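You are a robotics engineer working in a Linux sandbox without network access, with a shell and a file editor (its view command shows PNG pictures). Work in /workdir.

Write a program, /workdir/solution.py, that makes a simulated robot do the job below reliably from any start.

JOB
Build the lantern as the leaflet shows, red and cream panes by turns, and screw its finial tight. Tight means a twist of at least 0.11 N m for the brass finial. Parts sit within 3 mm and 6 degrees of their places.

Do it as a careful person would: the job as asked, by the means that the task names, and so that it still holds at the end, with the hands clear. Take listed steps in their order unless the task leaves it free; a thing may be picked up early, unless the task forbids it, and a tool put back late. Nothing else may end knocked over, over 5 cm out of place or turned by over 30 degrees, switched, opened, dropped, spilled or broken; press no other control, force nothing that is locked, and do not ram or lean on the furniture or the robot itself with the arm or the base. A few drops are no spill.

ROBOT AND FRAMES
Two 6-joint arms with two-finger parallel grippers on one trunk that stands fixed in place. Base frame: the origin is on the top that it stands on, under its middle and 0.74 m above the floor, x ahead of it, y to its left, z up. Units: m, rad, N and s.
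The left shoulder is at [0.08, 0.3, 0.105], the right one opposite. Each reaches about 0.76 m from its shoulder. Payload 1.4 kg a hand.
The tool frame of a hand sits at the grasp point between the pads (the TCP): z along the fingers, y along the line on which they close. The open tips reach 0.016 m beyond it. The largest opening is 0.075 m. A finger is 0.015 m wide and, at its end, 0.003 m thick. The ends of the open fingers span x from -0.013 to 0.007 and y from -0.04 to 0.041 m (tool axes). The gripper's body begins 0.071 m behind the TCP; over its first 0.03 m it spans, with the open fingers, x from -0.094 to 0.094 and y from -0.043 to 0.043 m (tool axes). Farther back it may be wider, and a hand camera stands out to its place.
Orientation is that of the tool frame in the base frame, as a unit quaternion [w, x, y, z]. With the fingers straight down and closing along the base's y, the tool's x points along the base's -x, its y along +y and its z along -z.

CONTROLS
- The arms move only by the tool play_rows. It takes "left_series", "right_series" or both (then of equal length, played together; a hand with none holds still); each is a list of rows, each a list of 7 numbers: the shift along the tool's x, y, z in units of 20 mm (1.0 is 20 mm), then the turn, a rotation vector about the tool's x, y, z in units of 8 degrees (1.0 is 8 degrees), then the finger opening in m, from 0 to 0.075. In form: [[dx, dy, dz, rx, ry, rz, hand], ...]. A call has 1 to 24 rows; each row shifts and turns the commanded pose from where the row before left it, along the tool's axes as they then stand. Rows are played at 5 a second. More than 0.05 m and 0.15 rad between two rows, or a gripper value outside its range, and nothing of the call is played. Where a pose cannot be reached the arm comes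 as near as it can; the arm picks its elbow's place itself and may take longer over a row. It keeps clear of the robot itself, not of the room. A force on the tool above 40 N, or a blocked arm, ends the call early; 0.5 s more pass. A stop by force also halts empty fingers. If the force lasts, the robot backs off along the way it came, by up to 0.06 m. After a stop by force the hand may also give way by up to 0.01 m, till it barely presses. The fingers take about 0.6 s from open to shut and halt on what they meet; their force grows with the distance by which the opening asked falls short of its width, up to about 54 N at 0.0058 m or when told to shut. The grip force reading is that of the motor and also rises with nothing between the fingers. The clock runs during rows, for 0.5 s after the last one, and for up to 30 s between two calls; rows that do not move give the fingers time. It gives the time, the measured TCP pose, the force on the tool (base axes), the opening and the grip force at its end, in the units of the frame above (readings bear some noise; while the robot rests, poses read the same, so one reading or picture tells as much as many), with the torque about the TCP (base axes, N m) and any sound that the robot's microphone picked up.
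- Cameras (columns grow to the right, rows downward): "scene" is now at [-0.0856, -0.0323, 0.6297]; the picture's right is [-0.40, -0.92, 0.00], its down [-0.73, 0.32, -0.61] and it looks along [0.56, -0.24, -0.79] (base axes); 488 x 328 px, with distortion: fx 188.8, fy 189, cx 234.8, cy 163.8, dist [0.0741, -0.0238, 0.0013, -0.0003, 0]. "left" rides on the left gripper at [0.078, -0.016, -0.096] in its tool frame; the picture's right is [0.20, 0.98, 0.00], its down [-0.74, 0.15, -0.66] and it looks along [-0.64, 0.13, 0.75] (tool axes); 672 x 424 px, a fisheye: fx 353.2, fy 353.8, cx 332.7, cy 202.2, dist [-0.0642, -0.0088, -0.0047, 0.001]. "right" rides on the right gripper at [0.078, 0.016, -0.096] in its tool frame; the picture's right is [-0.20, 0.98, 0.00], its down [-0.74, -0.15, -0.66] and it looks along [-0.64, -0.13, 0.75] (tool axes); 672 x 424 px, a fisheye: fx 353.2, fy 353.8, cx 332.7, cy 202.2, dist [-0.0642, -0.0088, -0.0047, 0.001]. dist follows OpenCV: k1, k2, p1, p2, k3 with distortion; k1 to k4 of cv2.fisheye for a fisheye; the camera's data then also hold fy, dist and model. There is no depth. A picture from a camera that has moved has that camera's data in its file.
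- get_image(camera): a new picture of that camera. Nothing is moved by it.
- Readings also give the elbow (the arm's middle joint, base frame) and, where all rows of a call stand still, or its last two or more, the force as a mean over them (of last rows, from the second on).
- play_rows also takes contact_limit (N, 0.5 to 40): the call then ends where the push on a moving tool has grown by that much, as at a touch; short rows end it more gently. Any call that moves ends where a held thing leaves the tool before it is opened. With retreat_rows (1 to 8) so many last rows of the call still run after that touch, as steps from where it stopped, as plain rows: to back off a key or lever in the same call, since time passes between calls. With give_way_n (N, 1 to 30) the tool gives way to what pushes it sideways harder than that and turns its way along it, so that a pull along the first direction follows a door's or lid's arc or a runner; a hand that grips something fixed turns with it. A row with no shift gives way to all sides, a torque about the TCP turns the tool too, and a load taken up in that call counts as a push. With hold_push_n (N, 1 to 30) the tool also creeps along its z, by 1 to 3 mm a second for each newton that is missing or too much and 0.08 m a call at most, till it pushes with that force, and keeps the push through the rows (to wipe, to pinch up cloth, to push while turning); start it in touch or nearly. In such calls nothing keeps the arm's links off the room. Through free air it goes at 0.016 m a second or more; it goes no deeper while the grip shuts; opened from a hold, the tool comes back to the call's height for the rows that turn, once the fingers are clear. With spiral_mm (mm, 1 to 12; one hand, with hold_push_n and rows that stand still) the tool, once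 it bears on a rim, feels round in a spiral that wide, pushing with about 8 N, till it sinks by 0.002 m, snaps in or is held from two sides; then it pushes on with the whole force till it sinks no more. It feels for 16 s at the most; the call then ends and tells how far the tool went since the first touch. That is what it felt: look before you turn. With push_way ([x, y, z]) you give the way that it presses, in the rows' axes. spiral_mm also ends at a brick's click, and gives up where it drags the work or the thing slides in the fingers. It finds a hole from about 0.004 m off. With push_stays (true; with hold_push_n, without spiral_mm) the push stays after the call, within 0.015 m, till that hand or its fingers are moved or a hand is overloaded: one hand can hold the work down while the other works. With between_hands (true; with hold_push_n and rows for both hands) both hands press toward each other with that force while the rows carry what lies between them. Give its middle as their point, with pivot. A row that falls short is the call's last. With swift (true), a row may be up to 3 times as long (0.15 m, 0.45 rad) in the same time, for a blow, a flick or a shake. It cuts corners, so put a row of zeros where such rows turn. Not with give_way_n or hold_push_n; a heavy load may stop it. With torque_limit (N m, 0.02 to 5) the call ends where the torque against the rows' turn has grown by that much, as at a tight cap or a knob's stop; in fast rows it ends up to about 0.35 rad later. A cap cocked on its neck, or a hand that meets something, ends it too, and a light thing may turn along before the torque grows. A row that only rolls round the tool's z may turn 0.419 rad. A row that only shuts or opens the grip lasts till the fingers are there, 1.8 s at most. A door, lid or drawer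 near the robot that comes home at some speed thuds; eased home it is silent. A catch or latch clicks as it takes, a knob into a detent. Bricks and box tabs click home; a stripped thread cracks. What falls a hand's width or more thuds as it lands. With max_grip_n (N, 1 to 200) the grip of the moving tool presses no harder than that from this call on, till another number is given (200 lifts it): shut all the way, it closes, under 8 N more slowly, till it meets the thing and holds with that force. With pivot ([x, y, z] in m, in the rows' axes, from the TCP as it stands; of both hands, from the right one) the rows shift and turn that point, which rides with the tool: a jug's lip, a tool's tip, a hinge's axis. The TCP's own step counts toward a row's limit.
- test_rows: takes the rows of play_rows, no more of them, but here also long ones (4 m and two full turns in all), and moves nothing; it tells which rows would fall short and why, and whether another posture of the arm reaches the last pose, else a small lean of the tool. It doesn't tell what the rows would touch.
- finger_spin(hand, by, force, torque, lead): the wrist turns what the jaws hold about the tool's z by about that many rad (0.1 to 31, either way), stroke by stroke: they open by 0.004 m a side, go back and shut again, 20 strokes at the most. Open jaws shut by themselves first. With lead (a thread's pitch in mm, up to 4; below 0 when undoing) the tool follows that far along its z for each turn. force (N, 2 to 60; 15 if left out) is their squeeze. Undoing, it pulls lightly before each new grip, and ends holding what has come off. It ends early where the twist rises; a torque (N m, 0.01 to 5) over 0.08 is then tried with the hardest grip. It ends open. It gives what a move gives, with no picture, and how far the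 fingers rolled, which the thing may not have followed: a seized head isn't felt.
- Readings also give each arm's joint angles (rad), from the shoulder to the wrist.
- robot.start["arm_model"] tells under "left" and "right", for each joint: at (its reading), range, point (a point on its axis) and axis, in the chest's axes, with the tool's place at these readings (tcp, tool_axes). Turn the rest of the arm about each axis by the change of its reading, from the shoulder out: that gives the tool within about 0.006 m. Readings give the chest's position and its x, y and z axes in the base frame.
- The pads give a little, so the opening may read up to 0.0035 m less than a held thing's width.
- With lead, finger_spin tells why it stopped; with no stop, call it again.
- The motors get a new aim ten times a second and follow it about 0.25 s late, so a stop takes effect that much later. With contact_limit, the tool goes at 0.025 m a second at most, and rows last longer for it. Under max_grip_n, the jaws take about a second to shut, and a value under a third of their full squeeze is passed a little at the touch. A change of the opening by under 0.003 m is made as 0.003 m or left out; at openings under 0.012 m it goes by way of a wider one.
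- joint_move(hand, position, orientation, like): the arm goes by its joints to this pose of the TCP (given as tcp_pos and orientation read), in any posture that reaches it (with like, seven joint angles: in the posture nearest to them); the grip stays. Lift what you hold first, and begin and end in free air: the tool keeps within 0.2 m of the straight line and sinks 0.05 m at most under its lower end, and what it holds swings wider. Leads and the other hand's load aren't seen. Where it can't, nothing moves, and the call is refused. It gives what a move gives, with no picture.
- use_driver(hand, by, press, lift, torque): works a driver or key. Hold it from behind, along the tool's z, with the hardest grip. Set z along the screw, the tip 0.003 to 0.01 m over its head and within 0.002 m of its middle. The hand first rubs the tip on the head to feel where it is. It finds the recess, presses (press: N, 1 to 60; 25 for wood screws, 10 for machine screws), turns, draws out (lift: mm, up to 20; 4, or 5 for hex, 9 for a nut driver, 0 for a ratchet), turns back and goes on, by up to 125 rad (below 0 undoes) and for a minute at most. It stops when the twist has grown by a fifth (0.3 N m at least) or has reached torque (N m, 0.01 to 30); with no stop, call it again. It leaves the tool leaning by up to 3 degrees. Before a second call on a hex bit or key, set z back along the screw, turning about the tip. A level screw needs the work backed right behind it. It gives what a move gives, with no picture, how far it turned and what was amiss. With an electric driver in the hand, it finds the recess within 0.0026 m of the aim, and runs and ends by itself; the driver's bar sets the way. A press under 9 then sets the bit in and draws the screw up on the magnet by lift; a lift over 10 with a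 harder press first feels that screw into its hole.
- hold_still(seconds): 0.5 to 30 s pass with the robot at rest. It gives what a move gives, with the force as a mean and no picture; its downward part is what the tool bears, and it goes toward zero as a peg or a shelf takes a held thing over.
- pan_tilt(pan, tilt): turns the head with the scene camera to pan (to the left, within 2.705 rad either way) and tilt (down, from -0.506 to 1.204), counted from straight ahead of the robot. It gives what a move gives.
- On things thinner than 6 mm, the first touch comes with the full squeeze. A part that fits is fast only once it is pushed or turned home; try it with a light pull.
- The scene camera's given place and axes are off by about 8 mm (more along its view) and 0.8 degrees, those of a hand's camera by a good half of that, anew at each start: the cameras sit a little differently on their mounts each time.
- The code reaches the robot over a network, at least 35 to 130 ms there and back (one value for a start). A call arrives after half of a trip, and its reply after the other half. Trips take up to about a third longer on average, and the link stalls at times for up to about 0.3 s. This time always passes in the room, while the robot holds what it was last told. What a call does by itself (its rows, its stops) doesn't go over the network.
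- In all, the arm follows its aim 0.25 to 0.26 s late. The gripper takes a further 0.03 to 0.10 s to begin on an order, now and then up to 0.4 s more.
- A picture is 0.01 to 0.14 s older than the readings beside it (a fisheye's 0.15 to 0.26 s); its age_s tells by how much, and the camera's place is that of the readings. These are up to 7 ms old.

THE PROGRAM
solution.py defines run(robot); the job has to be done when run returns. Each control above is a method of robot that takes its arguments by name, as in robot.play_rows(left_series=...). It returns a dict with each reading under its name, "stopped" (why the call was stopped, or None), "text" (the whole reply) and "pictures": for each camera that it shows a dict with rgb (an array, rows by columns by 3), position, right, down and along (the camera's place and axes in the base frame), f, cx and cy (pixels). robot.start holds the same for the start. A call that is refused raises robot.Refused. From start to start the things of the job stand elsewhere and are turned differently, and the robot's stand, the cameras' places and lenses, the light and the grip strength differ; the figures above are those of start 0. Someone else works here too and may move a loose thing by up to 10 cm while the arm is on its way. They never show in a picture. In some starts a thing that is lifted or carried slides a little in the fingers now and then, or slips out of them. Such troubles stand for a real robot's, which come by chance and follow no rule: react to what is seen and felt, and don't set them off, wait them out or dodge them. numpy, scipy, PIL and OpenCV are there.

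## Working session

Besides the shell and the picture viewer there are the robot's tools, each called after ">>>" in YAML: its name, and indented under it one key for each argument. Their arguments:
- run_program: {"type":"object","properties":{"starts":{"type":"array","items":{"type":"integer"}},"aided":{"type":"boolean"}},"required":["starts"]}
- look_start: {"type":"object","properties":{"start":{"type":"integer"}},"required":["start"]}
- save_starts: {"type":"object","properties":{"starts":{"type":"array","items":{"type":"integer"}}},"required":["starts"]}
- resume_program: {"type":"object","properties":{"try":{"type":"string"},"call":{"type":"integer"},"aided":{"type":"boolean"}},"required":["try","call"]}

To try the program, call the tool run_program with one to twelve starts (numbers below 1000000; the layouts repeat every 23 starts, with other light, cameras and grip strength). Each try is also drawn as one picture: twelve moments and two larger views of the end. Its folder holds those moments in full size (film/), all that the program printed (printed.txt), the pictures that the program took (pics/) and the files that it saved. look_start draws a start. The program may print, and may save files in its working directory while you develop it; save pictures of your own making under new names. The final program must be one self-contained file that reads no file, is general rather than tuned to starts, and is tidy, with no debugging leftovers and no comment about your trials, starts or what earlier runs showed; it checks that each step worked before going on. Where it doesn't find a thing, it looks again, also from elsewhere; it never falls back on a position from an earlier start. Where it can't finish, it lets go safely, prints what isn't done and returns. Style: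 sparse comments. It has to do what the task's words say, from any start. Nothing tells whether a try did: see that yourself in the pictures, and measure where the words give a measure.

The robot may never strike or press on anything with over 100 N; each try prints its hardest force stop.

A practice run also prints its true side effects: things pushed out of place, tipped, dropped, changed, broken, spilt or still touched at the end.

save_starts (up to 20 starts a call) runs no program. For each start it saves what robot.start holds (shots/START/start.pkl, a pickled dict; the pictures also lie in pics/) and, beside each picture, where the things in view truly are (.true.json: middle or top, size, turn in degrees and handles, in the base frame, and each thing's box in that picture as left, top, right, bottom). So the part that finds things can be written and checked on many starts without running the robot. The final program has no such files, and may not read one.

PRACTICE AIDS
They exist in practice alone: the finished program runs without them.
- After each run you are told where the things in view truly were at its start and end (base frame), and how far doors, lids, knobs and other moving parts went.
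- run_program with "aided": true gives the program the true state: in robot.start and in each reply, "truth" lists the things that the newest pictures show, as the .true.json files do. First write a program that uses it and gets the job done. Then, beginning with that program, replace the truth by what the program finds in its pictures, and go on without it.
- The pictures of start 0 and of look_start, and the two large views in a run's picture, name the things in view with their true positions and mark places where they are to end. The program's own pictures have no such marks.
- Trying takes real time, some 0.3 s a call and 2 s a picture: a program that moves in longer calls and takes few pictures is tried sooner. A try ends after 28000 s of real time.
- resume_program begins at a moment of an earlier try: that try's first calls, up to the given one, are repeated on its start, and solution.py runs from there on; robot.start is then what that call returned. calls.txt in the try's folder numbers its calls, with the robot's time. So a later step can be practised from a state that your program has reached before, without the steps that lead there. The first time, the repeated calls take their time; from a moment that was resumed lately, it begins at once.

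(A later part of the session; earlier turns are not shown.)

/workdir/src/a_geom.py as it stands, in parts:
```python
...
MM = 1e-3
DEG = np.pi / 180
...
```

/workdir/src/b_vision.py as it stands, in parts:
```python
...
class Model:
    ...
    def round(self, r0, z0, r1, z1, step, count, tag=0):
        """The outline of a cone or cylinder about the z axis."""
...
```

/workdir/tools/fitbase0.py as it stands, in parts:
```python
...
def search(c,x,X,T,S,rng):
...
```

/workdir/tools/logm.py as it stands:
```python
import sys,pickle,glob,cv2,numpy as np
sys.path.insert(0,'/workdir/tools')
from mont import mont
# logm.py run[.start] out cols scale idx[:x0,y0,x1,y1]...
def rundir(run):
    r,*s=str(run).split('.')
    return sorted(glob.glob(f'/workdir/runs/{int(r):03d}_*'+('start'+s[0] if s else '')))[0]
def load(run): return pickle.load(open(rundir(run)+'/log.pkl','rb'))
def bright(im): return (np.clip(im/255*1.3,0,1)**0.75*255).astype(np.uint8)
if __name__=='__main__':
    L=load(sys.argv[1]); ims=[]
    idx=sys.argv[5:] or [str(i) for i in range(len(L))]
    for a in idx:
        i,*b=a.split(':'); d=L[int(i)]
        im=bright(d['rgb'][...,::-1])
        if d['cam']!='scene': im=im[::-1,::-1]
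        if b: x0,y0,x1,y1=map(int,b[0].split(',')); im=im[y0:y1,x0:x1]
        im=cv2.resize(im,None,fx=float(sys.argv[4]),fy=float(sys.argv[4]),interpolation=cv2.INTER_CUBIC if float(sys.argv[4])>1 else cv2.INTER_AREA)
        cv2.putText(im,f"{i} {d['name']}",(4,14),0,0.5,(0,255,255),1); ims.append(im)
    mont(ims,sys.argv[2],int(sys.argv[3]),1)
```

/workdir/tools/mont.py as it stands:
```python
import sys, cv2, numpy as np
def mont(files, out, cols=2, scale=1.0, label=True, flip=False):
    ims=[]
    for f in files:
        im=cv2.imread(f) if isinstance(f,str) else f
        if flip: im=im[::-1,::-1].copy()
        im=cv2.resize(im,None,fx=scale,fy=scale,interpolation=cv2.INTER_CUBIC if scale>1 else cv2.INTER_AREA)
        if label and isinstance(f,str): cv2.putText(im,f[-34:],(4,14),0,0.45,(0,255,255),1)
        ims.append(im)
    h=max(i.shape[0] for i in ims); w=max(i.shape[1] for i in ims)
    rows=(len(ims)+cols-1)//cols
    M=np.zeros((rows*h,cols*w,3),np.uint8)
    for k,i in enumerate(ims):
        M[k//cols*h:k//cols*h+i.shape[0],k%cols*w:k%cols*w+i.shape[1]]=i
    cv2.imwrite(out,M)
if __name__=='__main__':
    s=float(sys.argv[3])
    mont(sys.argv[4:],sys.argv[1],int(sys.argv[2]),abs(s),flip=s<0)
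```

View /workdir/view/a.png

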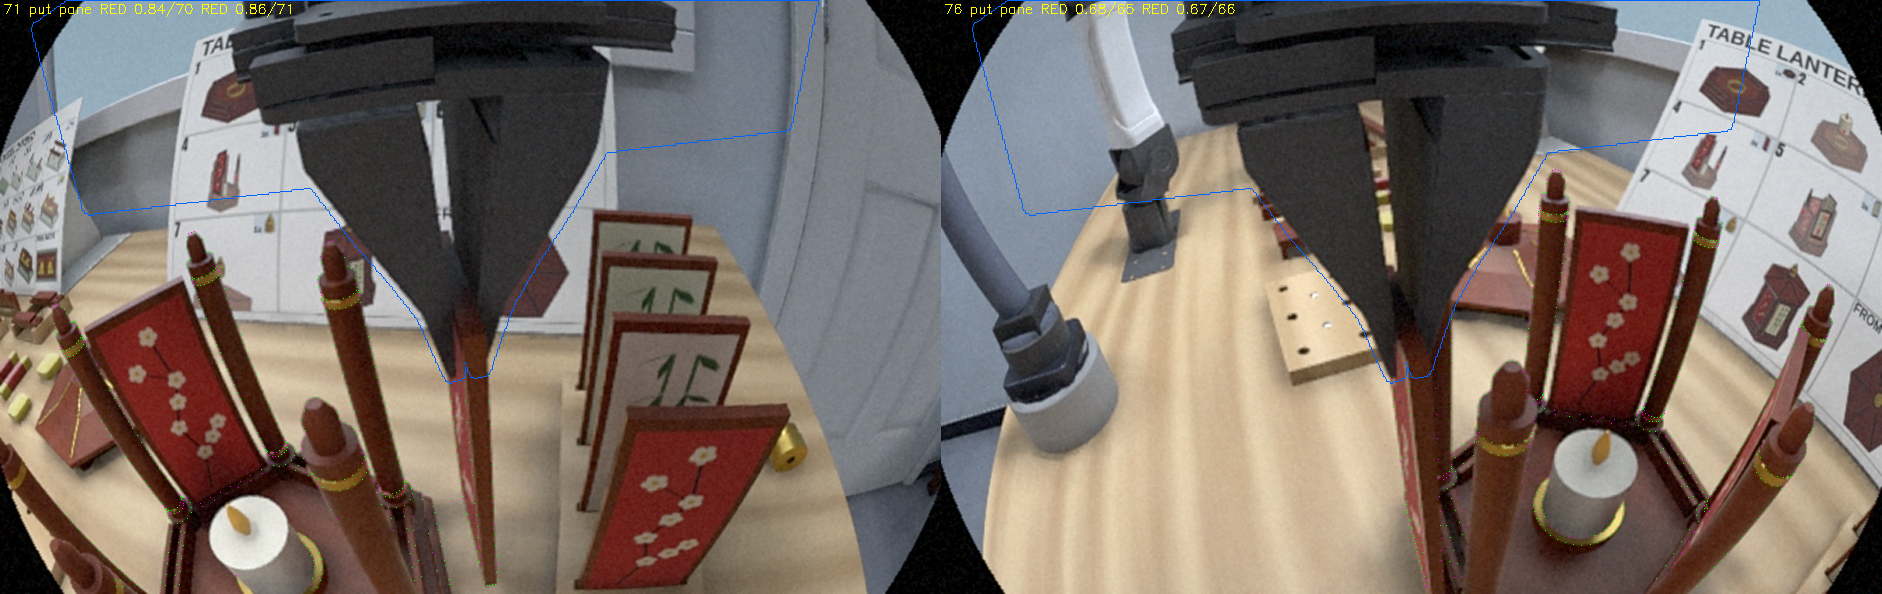

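```bash
cd /workdir && cat > tools/slides.py <<'E'
import sys,re,glob
import numpy as np
# held lines whose truth differs from the estimate (beyond the local frame offset) or that changed
for d in sys.argv[1:]:
  for f in sorted(glob.glob('/workdir/runs/%s*/trace.txt'%d)):
    off=None; part=''; out=[]
    for l in open(f):
        if l.startswith('TAKE'): part=l.split()[1]
        m=re.search(r'true-est \[([^\]]*)\]',l)
        if not m: continue
        v=np.array(m.group(1).split(),float)
        if l.startswith('  lantern') or l.startswith('  see'): off=v if np.linalg.norm(v)>8 or l.startswith('  see') else v*0
        if l.startswith('  held'):
            t=re.search(r'tilt (\d+)/([\d.]+)',l); ch=np.array(re.search(r'\[([^\]]*)\]',l).group(1).split(),float)
            if abs(float(t.group(1))-float(t.group(2)))>1.6 or abs(v[2]-off[2])>3 or np.abs(ch[:3]).max()>3 or np.abs(ch[3:5]).max()>2.5: out.append(part+l.rstrip()+' off %s'%off)
    print('==',f.split('/')[-2]); print('\n'.join(out))
E
python3 tools/slides.py 034 036 040 | grep -v '^$' | cut -c1-190
```

```text
== 034_start11
post  held 48 [ 1.   3.9 -0.2  1.5 -0.5  0. ] 0.78/83 used true-est [-0.4 -2.4 -0.2] tilt 0/0.3 off [ 0.1  0.3 -0.5]
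pane  held 66 [ 0.3 -4.3  1.1 -1.   0.2 -0. ] 0.59/66 used true-est [-0.6  1.1 -1.9] tilt 0/1.0 off [0. 0. 0.]
pane  held 91 [-0.2 -3.3  1.  -0.7  0.2  0. ] 0.62/60 used true-est [-1.2  2.5 -0.1] tilt 0/0.6 off [ 0.  0. -0.]
== 034_start2
pane  held 71 [ 0.3 -3.4  0.3 -0.8  0.1 -0.2] 0.90/70 used true-est [-13.9  -9.9   0.1] tilt 1/0.7 off [-12.6  -9.   -0.3]
== 034_start3
pane  held 66 [ 0.  -4.2  1.  -0.8  0.2 -0.1] 0.61/71 used true-est [-0.3  1.3 -1.8] tilt 0/0.9 off [ 0. -0. -0.]
== 034_start5
pane  held 66 [ 0.1 -4.5  1.  -1.   0.2 -0.2] 0.66/68 used true-est [ 1.  -0.3 -0.6] tilt 0/1.1 off [ 0. -0. -0.]
== 034_start7
pane  held 66 [ 0.1 -4.1  1.  -0.8  0.2 -0.1] 0.60/73 used true-est [-0.8  0.3 -1.2] tilt 0/0.5 off [ 0. -0.  0.]
pane  held 76 [-0.  -4.3  0.9 -0.8  0.2 -0.1] 0.66/71 used true-est [-0.3 -1.2 -0.4] tilt 0/0.9 off [ 0. -0. -0.]
pane  held 91 [-0.1 -4.2  1.3 -0.9  0.2 -0. ] 0.64/58 used true-est [-2.1  1.4 -0.6] tilt 0/1.1 off [ 0. -0.  0.]
== 034_start8
== 036_start8
post  held 50 [ 1.9  4.5 -0.4  1.7 -0.6 -0. ] 0.48/84 kept true-est [ 6.7 -5.8  0.6] tilt 0/0.4 off [ 7.9 -6.5 -0.2]
post  held 55 [ 2.   5.5 -1.9  1.3 -0.4 -0.1] 0.59/83 kept true-est [ 8.5 -5.2  1.1] tilt 0/0.2 off [ 7.9 -5.8  0.5]
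post  held 56 [ 2.3  6.1 -3.5  0.9 -0.3 -0. ] 0.42/85 kept true-est [ 8.1 -6.2  1.3] tilt 0/0.4 off [ 8.2 -6.4  0.5]
post  held 61 [ 4.1  5.6 -2.7  1.  -0.7 -0. ] 0.48/86 kept true-est [ 8.  -6.   1.4] tilt 0/0.3 off [ 8.9 -7.   0.6]
post  held 62 [ 3.6  5.1 -1.4  1.4 -0.9 -0. ] 0.47/85 kept true-est [ 8.2 -5.6  0.6] tilt 1/0.4 off [ 8.8 -6.1  0.6]
pane  held 66 [ 0.1 -3.4  3.5 -2.9 -0.1  0. ] 0.49/72 kept true-est [ 9.5 -6.7  0.7] tilt 0/0.3 off [ 8.6 -7.4  0.4]
pane  held 67 [ 0.1 -7.6  6.3 -5.9  0.   0.2] 0.59/27 kept true-est [ 9.1 -7.1  1. ] tilt 0/0.1 off [ 7.8 -6.8  0.3]
pane  held 68 [ -0.4 -25.2   1.6 -11.8   0.2   0.1] 0.57/14 kept true-est [ 9.3 -6.4  1.5] tilt 0/0.3 off [ 8.8 -6.2  0.7]
pane  held 73 [ -0.1 -10.2  -3.   -8.5   0.1  -0. ] 0.67/21 kept true-est [ 7.9 -6.3  1. ] tilt 0/0.3 off [ 8.9 -6.2 -0.3]
pane  held 87 [ 0.2 -0.5  0.5 -2.8 -0.  -0.1] 0.26/73 kept true-est [ 8.1 -4.6  2.1] tilt 0/0.3 off [ 7.6 -5.1  0.9]
pane  held 92 [-0.  -3.4  0.9 -0.9  0.1 -0. ] 0.64/64 kept true-est [ 7.4 -5.3  1.3] tilt 0/0.1 off [ 7.8 -6.5 -0.2]
== 040_start14
post  held 73 [ 1.9  4.5 -0.3  1.8 -0.6  0. ] 0.43/84 kept true-est [ 0.3 -0.1  1.3] tilt 0/0.5 off [0. 0. 0.]
post  held 74 [ 2.2  4.7  0.1  2.2 -0.8 -0. ] 0.38/85 kept true-est [-0.5  0.1  0.5] tilt 0/0.2 off [0. 0. 0.]
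post  held 79 [ 3.8  5.3 -0.6  2.  -1.4  0.1] 0.45/83 kept true-est [0.1 0.2 0.1] tilt 1/0.4 off [0. 0. 0.]
post  held 80 [ 4.   5.4 -1.5  1.7 -1.2  0. ] 0.49/84 kept true-est [-0.5  0.2  1. ] tilt 1/0.5 off [ 0.  0. -0.]
pane  held 85 [-0.3 -5.2  6.2 -2.4  0.2  0.1] 0.48/31 kept true-est [-0.2  0.1  0.1] tilt 0/0.3 off [0. 0. 0.]
pane  held 90 [-0.5 -3.1  1.  -1.   0.1  0.1] 0.70/27 kept true-est [ 0.6  0.5 -0.1] tilt 0/0.3 off [ 0.  0. -0.]
== 040_start15
post  held 49 [ 5.   2.  -0.3  0.9 -1.9  0. ] 0.52/86 kept true-est [-11.8   6.5   1.2] tilt 1/0.4 off [-11.1   6.    0.4]
post  held 50 [ 5.4  2.  -0.2  0.9 -2.1  0. ] 0.51/85 kept true-est [-12.7   6.7   0.6] tilt 0/0.1 off [-11.6   6.4  -0.2]
post  held 55 [ 2.3  6.1 -1.5  2.1 -0.6  0. ] 0.30/86 kept true-est [-13.2   6.3   1.5] tilt 0/0.6 off [-11.5   5.9   0.2]
post  held 56 [ 2.6  6.  -2.3  1.7 -0.6  0.1] 0.24/86 kept true-est [-12.9   4.3   3. ] tilt 0/0.0 off [-10.8   4.6   0.8]
post  held 61 [ 4.8  6.8 -1.9  2.  -1.4  0.1] 0.45/85 kept true-est [-12.1   6.    1. ] tilt 0/0.1 off [-10.6   5.9  -0.2]
post  held 62 [ 4.9  6.8 -2.   2.  -1.4  0.1] 0.41/86 kept true-est [-12.4   6.    1.2] tilt 1/0.8 off [-11.1   5.9  -0. ]
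pane  held 66 [-0.4  3.6 -1.   1.4  0.1 -0.1] 0.71/72 kept true-est [-12.9   5.   -0.1] tilt 2/0.3 off [-11.6   6.5   0.1]
pane  held 67 [-0.3  0.3 -0.   0.1  0.  -0. ] 1.00/1 kept true-est [-11.4   2.8  -0.8] tilt 2/0.3 off [-9.1  4.9 -0.6]
pane  held 68 [ 0.5  8.2  5.9  5.6 -0.1  0.2] 0.41/44 kept true-est [-13.7   4.7  -0.8] tilt 3/3.9 off [-11.4   6.5   0.2]
pane  held 69 [ 0.1  1.  -1.3  2.9 -0.   0. ] 0.40/30 kept true-est [-12.7   4.4  -3.5] tilt 1/0.5 off [-10.5   6.4   0.3]
pane  held 83 [-0.8 20.8 -1.3 -2.2  0.1 -0.2] 0.26/74 kept true-est [-12.    5.3  -0.4] tilt 1/0.7 off [-11.    5.6  -0. ]
pane  held 84 [-0.1 -7.   0.6 -3.1  0.  -0. ] 0.69/26 kept true-est [-11.8   5.4  -0.1] tilt 0/0.2 off [-11.1   5.5   0. ]
pane  held 93 [ 0.1 -0.5 -0.7 -3.4 -0.   0. ] 0.25/72 kept true-est [-9.9  6.4 -4.2] tilt 0/0.3 off [-11.    4.9   0.1]
pane  held 94 [ 0.2  3.7 -1.3  1.9 -0.   0.1] 0.31/48 kept true-est [-11.3   6.6  -2.9] tilt 7/7.7 off [-12.    6.5   0.3]
== 040_start16
== 040_start17
post  held 62 [ 4.   5.4  0.   2.3 -1.6 -0. ] 0.40/89 kept true-est [ 0.7  0.1 -0.1] tilt 0/0.4 off [ 0. -0.  0.]
post  held 63 [ 4.3  5.5 -0.9  2.  -1.4 -0. ] 0.40/89 kept true-est [ 0.8 -0.2  0.1] tilt 0/0.3 off [ 0. -0. -0.]
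post  held 74 [ 2.5  3.4 -2.8 -0.2  0.2 -0. ] 0.55/66 used true-est [-1.2 -1.8  0.2] tilt 1/0.7 off [ 0. -0. -0.]
pane  held 84 [-0.4  3.6 -1.   1.  -0.  -0.1] 0.80/70 kept true-est [-2.7 -2.8 -1.1] tilt 0/0.3 off [ 0. -0. -0.]
pane  held 85 [-0.3 -0.6 -3.8 -3.2  0.  -0. ] 0.42/24 kept true-est [-2.7 -2.7 -0.8] tilt 0/0.1 off [ 0. -0.  0.]
pane  held 87 [-0.2  0.4 -2.7 -2.6 -0.  -0. ] 0.38/26 kept true-est [-2.7 -2.4 -0.7] tilt 1/0.4 off [ 0. -0. -0.]
== 040_start2
post  held 50 [ 3.2  4.3  0.1  1.9 -1.3  0. ] 0.49/86 kept true-est [-14.1  -7.3   0.1] tilt 1/0.7 off [-12.3  -7.3  -0. ]
post  held 55 [ 0.5  8.2 -4.7  1.2 -0.   0. ] 0.50/88 kept true-est [-13.1  -6.4   1.2] tilt 0/0.5 off [-12.7  -7.2   0.6]
post  held 56 [ 0.5  6.4 -1.7  1.9 -0.1  0. ] 0.41/88 kept true-est [-12.6  -7.3   0.5] tilt 0/0.2 off [-12.2  -8.1   0.3]
post  held 61 [ 3.5  4.8 -1.2  1.1 -0.8  0. ] 0.38/86 kept true-est [-13.   -6.9   0.1] tilt 1/0.5 off [-12.5  -7.8  -0.2]
post  held 62 [ 4.1  5.8 -3.6  0.7 -0.5 -0.1] 0.47/85 kept true-est [-13.3  -7.3  -0.1] tilt 0/0.3 off [-12.8  -8.1  -0.7]
pane  held 76 [-0.   5.  -0.8  1.5 -0.  -0. ] 0.67/66 used true-est [-13.4 -10.2  -6.8] tilt 6/1.7 off [-12.7  -8.   -0.4]
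== 040_start24
post  held 63 [ 3.2  4.  -0.5  1.4 -1.   0.1] 0.59/85 kept true-est [ 5.3 -4.1  1. ] tilt 0/0.2 off [ 6.7 -4.6 -0.5]
post  held 68 [ 2.2  2.4  8.3  4.8 -3.   0.1] 0.15/86 kept true-est [ 6.9 -4.1  0.7] tilt 0/0.3 off [ 7.4 -4.1  0.2]
post  held 69 [ 4.7  6.5 -1.4  2.2 -1.4  0.1] 0.38/84 kept true-est [ 6.7 -4.9  0.6] tilt 0/0.3 off [ 7.3 -5.1 -0.4]
post  held 74 [ 4.5  6.4 -0.8  1.9 -1.1 -0.1] 0.51/84 kept true-est [ 6.3 -3.9  0.7] tilt 0/0.4 off [ 7.6 -5.  -0.1]
post  held 75 [ 4.2  6.   0.   2.3 -1.5 -0. ] 0.46/84 kept true-est [ 6.  -3.8 -0.3] tilt 0/0.3 off [ 7.1 -4.5 -0.8]
pane  held 79 [ 0.3 -1.7 10.8 -4.8 -0.1  0. ] 0.52/69 kept true-est [ 8.  -4.3  0.4] tilt 0/0.2 off [ 7.6 -5.  -0.2]
pane  held 80 [ -0.2 -26.7   6.7 -12.9   0.1  -0.1] 0.43/14 kept true-est [ 6.7 -4.1  0.2] tilt 0/0.3 off [ 7.  -5.1 -0.2]
pane  held 85 [  0.1 -11.4  -2.9  -9.1   0.1  -0. ] 0.44/18 kept true-est [ 5.9 -4.   0.4] tilt 0/0.5 off [ 6.9 -4.4  0. ]
pane  held 89 [-0.  -0.3  4.  -4.  -0.1  0. ] 0.44/73 kept true-est [0.2 0.9 0.2] tilt 0/0.3 off [ 0. -0. -0.]
pane  held 99 [-0.   2.1  6.1 -2.9 -0.1 -0.1] 0.17/66 kept true-est [0.2 0.  1. ] tilt 0/0.1 off [ 7.  -4.5 -0.4]
== 040_start27
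post  held 55 [ 0.6  6.2  0.7  3.  -0.2 -0. ] 0.43/87 kept true-est [-16.  -1.   3.] tilt 1/0.3 off [-15.1  -0.3   0.8]
post  held 56 [ 0.8  5.8 -0.3  2.3 -0.2  0. ] 0.49/85 kept true-est [-15.7  -2.3   2.2] tilt 1/0.5 off [-14.2  -1.7   1. ]
post  held 61 [ 3.8  5.3 -0.4  2.2 -1.3 -0.1] 0.41/86 kept true-est [-14.3  -1.3   0.6] tilt 0/0.2 off [-14.6  -1.1   0.5]
post  held 62 [ 3.7  5.   0.5  2.4 -1.6 -0. ] 0.39/85 kept true-est [-14.2  -1.7   0.5] tilt 1/0.3 off [-14.8  -1.8  -0.2]
pane  held 66 [ 0.4  1.4  6.9 -2.5 -0.1  0. ] 0.40/73 kept true-est [-14.3  -1.    0.1] tilt 0/0.3 off [-14.6  -1.6   0.6]
pane  held 67 [-0.6 -4.5  4.7 -0.9  0.2  0. ] 0.43/42 kept true-est [-13.6  -0.7   0.6] tilt 1/1.3 off [-14.4  -0.9   0.6]
pane  held 72 [-0.3 -3.2  1.  -1.1  0.1  0.1] 0.73/26 kept true-est [-13.2   0.1   1.5] tilt 0/0.3 off [-14.   -1.3   0.6]
pane  held 76 [-0.2  0.5  3.4 -0.6  0.   0.1] 0.55/71 kept true-est [-14.5  -2.3   0.4] tilt 1/0.7 off [-14.7  -2.9   0.5]
pane  held 81 [-0.1 -3.1 -1.9 -1.   0.1  0. ] 0.53/68 kept true-est [-14.5   0.5   0. ] tilt 0/0.2 off [-15.2  -0.6  -0. ]
pane  held 87 [ 0.2 -3.7  1.2 -1.   0.1  0.1] 0.69/26 kept true-est [-13.8  -0.9   0.4] tilt 0/0.2 off [-14.4  -1.5   0.3]
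pane  held 92 [-0.3 -2.6 -4.2 -2.2  0.1  0.1] 0.46/50 kept true-est [-14.    1.5   0.7] tilt 1/0.8 off [-14.7   2.3  -0.6]
== 040_start3
post  held 49 [ 2.1  4.9 -0.5  1.7 -0.6  0. ] 0.51/83 kept true-est [ 0.1  0.1 -0.9] tilt 0/0.4 off [ 8.   2.1 -0.2]
post  held 50 [ 2.1  5.1 -0.4  1.8 -0.7  0.1] 0.44/84 kept true-est [ 0.9 -0.5 -0.1] tilt 0/0.1 off [8.4 1.8 0. ]
post  held 61 [ 4.1  5.7 -3.   1.  -0.7 -0. ] 0.52/86 kept true-est [ 0.7 -0.1 -0.2] tilt 1/0.8 off [8.  2.3 0.6]
post  held 62 [ 3.6  5.3 -1.   1.6 -1.   0.1] 0.57/86 kept true-est [0.4 0.3 0. ] tilt 0/0.3 off [8.4 2.2 0.8]
pane  held 66 [ 0.3  1.7  6.6 -0.1  0.   0.1] 0.54/71 kept true-est [ 0.8 -1.  -0.2] tilt 0/0.3 off [8.2 0.9 0.6]
pane  held 67 [ -0.5 -26.    9.6 -13.   -0.    0.2] 0.47/15 kept true-est [0.4 0.1 0.2] tilt 0/0.3 off [7.9 2.1 0.2]
pane  held 81 [-0.  -3.1 -3.2  0.1 -0.  -0. ] 0.61/72 kept true-est [ 0.7  0.5 -0.8] tilt 0/0.3 off [9.5 0.5 0.2]
```

```bash
cd /workdir && awk '/^TAKE pane/{n++} n==2||n==3' runs/040_start17/trace.txt | cut -c1-170 | head -60
```

```text
TAKE pane [ 270.8 -327.9] tilt 10 h 0.122 t575 c438
  see 82 [-3.6  0.2  0.4  0.   3.3  6.4] 0.51/92 true-est [ 3.8  0.3 -0.8] tilt 3/3.3
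  see 83 [-1.1 -4.   0.9  0.1  0.1  0.5] 0.51/83 true-est [ 4.4  4.6 -1.8] tilt 3/3.3
  taken  0.0041 50.9
 PUT t590 c447
  lantern 84 [ 0.8  0.2  0.6  0.  -0.   0.3] 0.77/559 true-est [ 0.7 -5.5 -0. ]
  held 84 [-0.4  3.6 -1.   1.  -0.  -0.1] 0.80/70 kept true-est [-2.7 -2.8 -1.1] tilt 0/0.3
  lantern 85 [-0.5 -0.7 -0.2 -0.1 -0.  -0.2] 0.77/534 true-est [ 0.6 -4.6  0.1]
  held 85 [-0.3 -0.6 -3.8 -3.2  0.  -0. ] 0.42/24 kept true-est [-2.7 -2.7 -0.8] tilt 0/0.1
  lower [-0.1 -1.2 16.7] -> [ 0.5 -0.9 13. ] False F 3.2 t614 c467
  lower [-1.  -0.9 17.2] -> [-0.8 -0.7 14. ] False F 3.2 t619 c474
  lower [-0.1 -0.2 17. ] -> [ 0.4 -0.  13. ] False F 3.1 t628 c484
  lower [-0.5 -2.  16.8] -> [-0.9 -1.4 13.8] False F 3.0 t633 c490
  lower [ 0.5 -2.1 16.5] -> [ 0.4 -1.6 13.5] False F 2.7 t638 c496
  lower [ 0.8 -0.3 15.7] -> [ 0.7 -0.9 13.6] False F 2.6 t642 c500
  lantern 86 [-0.9  0.2 -0.1  0.   0.2  0. ] 0.70/543 true-est [ 1.4 -4.2  0.2]
  held 86 [-0.7  0.1  0.2  0.   0.1 -0. ] 0.55/20 kept true-est [-3.1 -3.  -0.4] tilt 0/0.1
  lower [-0.6  0.7 16.5] -> [-1.3 -2.1 14.3] False F 2.9 t654 c516
  lower [-1.4 -2.2 17. ] -> [-1.  -1.1 13.7] False F 2.9 t660 c524
  lower [-0.2 -2.7 15.7] -> [ 0.3 -1.8 13.1] False F 3.0 t670 c535
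  lower [ 0.2  0.9 15.8] -> [ 0.1 -0.1 13.7] False F 2.9 t680 c548
  lower [-1.5  0.4 16. ] -> [-1.6 -0.8 13.8] False F 2.5 t689 c558
  lower [ 1.2 -2.3 17.5] -> [ 1.6 -0.8 13.7] False F 3.4 t694 c565
  lantern 87 [ 0.3  0.   0.3 -0.  -0.1  0. ] 0.68/541 true-est [ 1.2 -4.4 -0.1]
  held 87 [-0.2  0.4 -2.7 -2.6 -0.  -0. ] 0.38/26 kept true-est [-2.7 -2.4 -0.7] tilt 1/0.4
  lower [ 1.2  0.1 16.6] -> [ 0.8  0.6 13.4] False F 2.6 t708 c582
  lower [-0.8 -3.2 16.4] -> [-0.3 -2.8  7.8] True F -0.6 t717 c594
  lower [-0.1 -3.3  1. ] -> [ 0.2 -3.   0.5] False F 2.8 t721 c597
  lantern 88 [ 0.3  0.6 -0.1 -0.  -0.1 -0. ] 0.78/545 true-est [ 1.3 -5.  -0. ]
  DONE  true-est [ 0.2 -0.5 -0.1] tilt 0/0.2
TAKE pane [ 315.8 -327.9] tilt 15 h 0.122 t735 c603
  see 89 [-0.6  1.6 -0.1 -0.1  2.2  0.3] 0.74/98 true-est [ 0.9 -0.7  0.2] tilt 2/2.3
  see 90 [ 0.2 -1.2 -0.2 -0.1 -0.1 -0.2] 0.84/82 true-est [0.8 0.4 0.4] tilt 2/2.2
  taken  0.0041 51.0
 PUT t751 c612
   [put pane 761.1] stopped in row 6 (right hand): the held thing left the tool; the commanded pose is now the measured one
  DONE the hand was stopped on its way no truth
! Trouble('the hand was stopped on its way') t761 c613 < work:2148 build_frame:1972 fill:1934 install:1928 put:1825 travel:1411
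* regain t761 c613
! Lost('the pane is not where it was') t762 c614 < regain:2127 check_grip:1743
* regain t762 c614
  locate base  [ 0.2 -1.2  0.3 -0.   0.1 -0.1] None true-est [-0.9  0.8 -0.3] tilt 0/0.2
  locate roof  [-2.3  0.8  0.   0.  -0.   0.1] None true-est [2.2 1.5 0. ] tilt 0/0.0
  locate finial  [ 1.1  1.1  2.3 -0.   0.   0. ] None true-est [1.9 0.9 2.1] tilt 90/89.9
  locate pane the pane is not to be seen [0. 0. 0. 0. 0. 0.] None true-est [42.8  0.4  0.4] tilt 0/2.2
! Trouble('the pane is not to be seen') t801 c642 < regain:2140 locate:1543 found:1349
* stand_down t801 c642
base [0.274, -0.14] 38.0 | po4 [1 0 0] 0 | pa0 [-1 -1  0] 0 | po5 [ 1 -1  0] 0 | pa4 [143 -49 -15] 0 | po0 [0 0 0] 0 | pa4 [ 0 -1  0] 0 | po3 [0 0 0] 0 | pa4 [171 -13 -15
```

View /workdir/runs/040_start15/film.png

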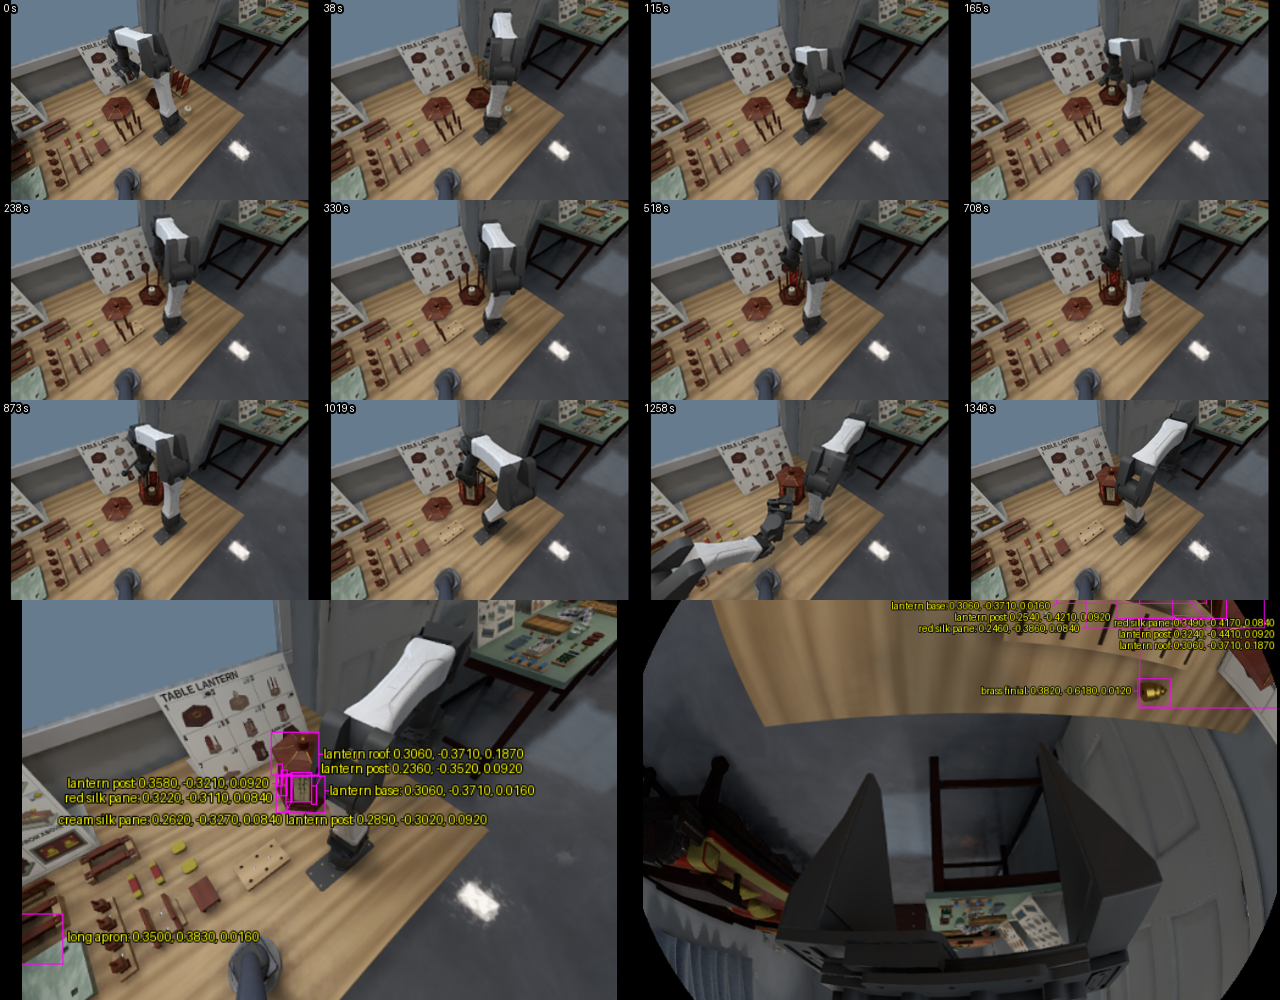

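```bash
cd /workdir && python3 - <<'E'
import sys; sys.path.insert(0,'/workdir/tools')
from core import *
R=pickle.load(open('/workdir/runs/040_start15/rec.pkl','rb'))
for r in R:
    if 1100<r['t']<1140: print(r['t'],r['side'],(r['q']/DEG).round(),(r['tool'][:3,3]/MM).round(),r['extra'])
E
awk '/^TAKE pane/{n++} n==1' runs/040_start15/trace.txt | cut -c1-150 | head -40
```

```text
1100.6 right [-18. -10.  96.  72.  82. -13.] [ 322. -378.  209.] []
1101.4 right [-18. -10.  96.  72.  82. -13.] [ 322. -378.  209.] []
1103.2 right [-18. -10.  96.  72.  82. -13.] [ 322. -378.  209.] []
1104.4 right [-18. -10.  96.  72.  82. -13.] [ 322. -378.  209.] []
1106.7 right [-18.  -7.  84.  81.  82. -13.] [ 323. -378.  245.] []
1111.9 right [-71.  -7.  93.  81.  89.   2.] [ 140. -536.  202.] []
1113.1 left [-40. -12.  92.  81.  90.   1.] [239. 450. 224.] []
1121.0 left [ 65.  10. 124. -43. 121.  70.] [ 324. -155.  215.] []
1123.1 left [ 87.  27. 121. -59. 130.  90.] [ 164. -249.  162.] []
1126.5 left [ 84.  30. 115. -53. 127.  92.] [ 189. -270.  161.] []
1131.2 left [ 77.  35. 107. -52. 116.  92.] [ 233. -294.  174.] ['left hand out of reach, approached as far as the arm can: row 5 (row 5: the arm would meet the other arm; short by 0.004 m and 0.035 rad)', 'the right upper arm leant on something, up to 14 N']
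1132.0 right [-71.  -7.  93.  81.  89.   2.] [ 139. -536.  201.] ['the right upper arm leant on something, up to 14 N']
1133.6 right [-71.  -7.  88.  85.  89.   2.] [ 139. -536.  223.] ['right hand out of reach, approached as far as the arm can: row 5 (row 5: the arm would meet the other arm; short by 0.012 m and 0.035 rad)', 'the right upper arm leant on something, up to 13 N']
1134.4 left [ 77.  35. 107. -52. 116.  92.] [ 234. -294.  176.] ['the right upper arm leant on something, up to 10 N']
1137.8 left [ 80.  27. 119. -59. 120.  92.] [ 204. -255.  182.] []
TAKE pane [ 187.8 -538.7] tilt 20 h 0.122 t464 c340
  see 64 [-1.5  0.9 -0.5 -0.1  0.3 -0.3] 0.92/78 true-est [-9.6  5.7  0.5] tilt 0/0.3
  see 65 [ 1.  -1.1  0.7 -0.1 -0.1 -0. ] 0.85/82 true-est [-10.4   6.6  -0.2] tilt 0/0.3
  taken  0.0042 53.0
 PUT t480 c350
  lantern 66 [-0.4 -0.9 -0.7 -0.  -0.1 -0.3] 0.66/570 true-est [-11.6   6.5   0.1]
  held 66 [-0.4  3.6 -1.   1.4  0.1 -0.1] 0.71/72 kept true-est [-12.9   5.   -0.1] tilt 2/0.3
  lantern 67 [-0.7  3.   0.7  0.4  0.3  0.2] 0.61/534 true-est [-9.1  4.9 -0.6]
  held 67 [-0.3  0.3 -0.   0.1  0.  -0. ] 1.00/1 kept true-est [-11.4   2.8  -0.8] tilt 2/0.3
  steer failed [ 0.1 -0.7 -0.8] [-27.  10.  87.  81.  69. -65.] t515 c381
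  lower [-1.6 -0.6 16.8] -> [-1.7 -2.1 13.7] False F 3.4 t525 c393
  steer failed [-0.9 -0.6  0.6] [-26.   9.  88.  80.  70. -65.] t538 c408
  steer failed [-2.  -1.5 -0. ] [-29.   8.  89.  79.  67. -66.] t551 c424
  lower [-0.9 -2.1 17.5] -> [-0.  -1.9 13.6] False F 2.8 t565 c440
  lower [ 0.2 -1.2 17. ] -> [ 0.7 -2.  13.7] False F 2.4 t572 c448
  steer failed [ 1.2 -2.2 -0.2] [-28.  10.  86.  81.  68. -66.] t584 c463
  lantern 68 [ 0.6 -2.9 -0.8 -0.4 -0.1 -0.2] 0.62/492 true-est [-11.4   6.5   0.2]
  held 68 [ 0.5  8.2  5.9  5.6 -0.1  0.2] 0.41/44 kept true-est [-13.7   4.7  -0.8] tilt 3/3.9
  steer failed [-1.5 -1.4  0.9] [-30.   8.  90.  78.  65. -66.] t597 c479
  steer failed [-0.6 -0.7  0. ] [-27.   8.  89.  79.  69. -66.] t611 c495
  lower [-1.3 -1.7 15.9] -> [-2.2 -2.1 14.1] False F 3.4 t618 c502
  lower [-0.4 -2.5 17.1] -> [-0.4 -2.6 17.1] False F 2.7 t628 c514
  lower [-2.4 -0.7 17.2] -> [-2.4 -0.8 17.2] False F 3.1 t635 c522
  steer failed [-2.1 -0.3 -1.7] [-28.   8.  88.  79.  68. -66.] t647 c537
  lantern 69 [-0.6  0.7 -0.1  0.2  0.   0. ] 0.65/521 true-est [-10.5   6.4   0.3]
  held 69 [ 0.1  1.  -1.3  2.9 -0.   0. ] 0.40/30 kept true-est [-12.7   4.4  -3.5] tilt 1/0.5
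  steer failed [-0.8  0.  -1.2] [-26.   8.  89.  79.  70. -65.] t664 c557
  lower [-0.9 -0.9 17.3] -> [-0.6 -1.4 17.1] False F 2.8 t667 c561
  steer failed [-2.1 -0.8 -2.4] [-29.   9.  87.  80.  67. -66.] t680 c576
  lower [-1.9 -2.9 17.1] -> [-2.5 -3.4 17.5] False F 3.2 t692 c590
  steer failed [-2.9 -0.2 -3.1] [-30.  10.  87.  81.  66. -66.] t705 c605
  lower [ 0.8 -2.1 16. ] -> [-0.1 -3.7  6.4] True F -0.8 t716 c617
  lower [ 0.5 -3.9  3.9] -> [-0.1 -4.6  4.6] False F 2.5 t720 c620
  lantern 70 [ 1.5  0.2  0.6 -0.2 -0.2  0.1] 0.70/520 true-est [-11.4   5.2  -0.3]
  DONE  true-est [-11.4   4.1  -0.4] tilt 0/0.3
```

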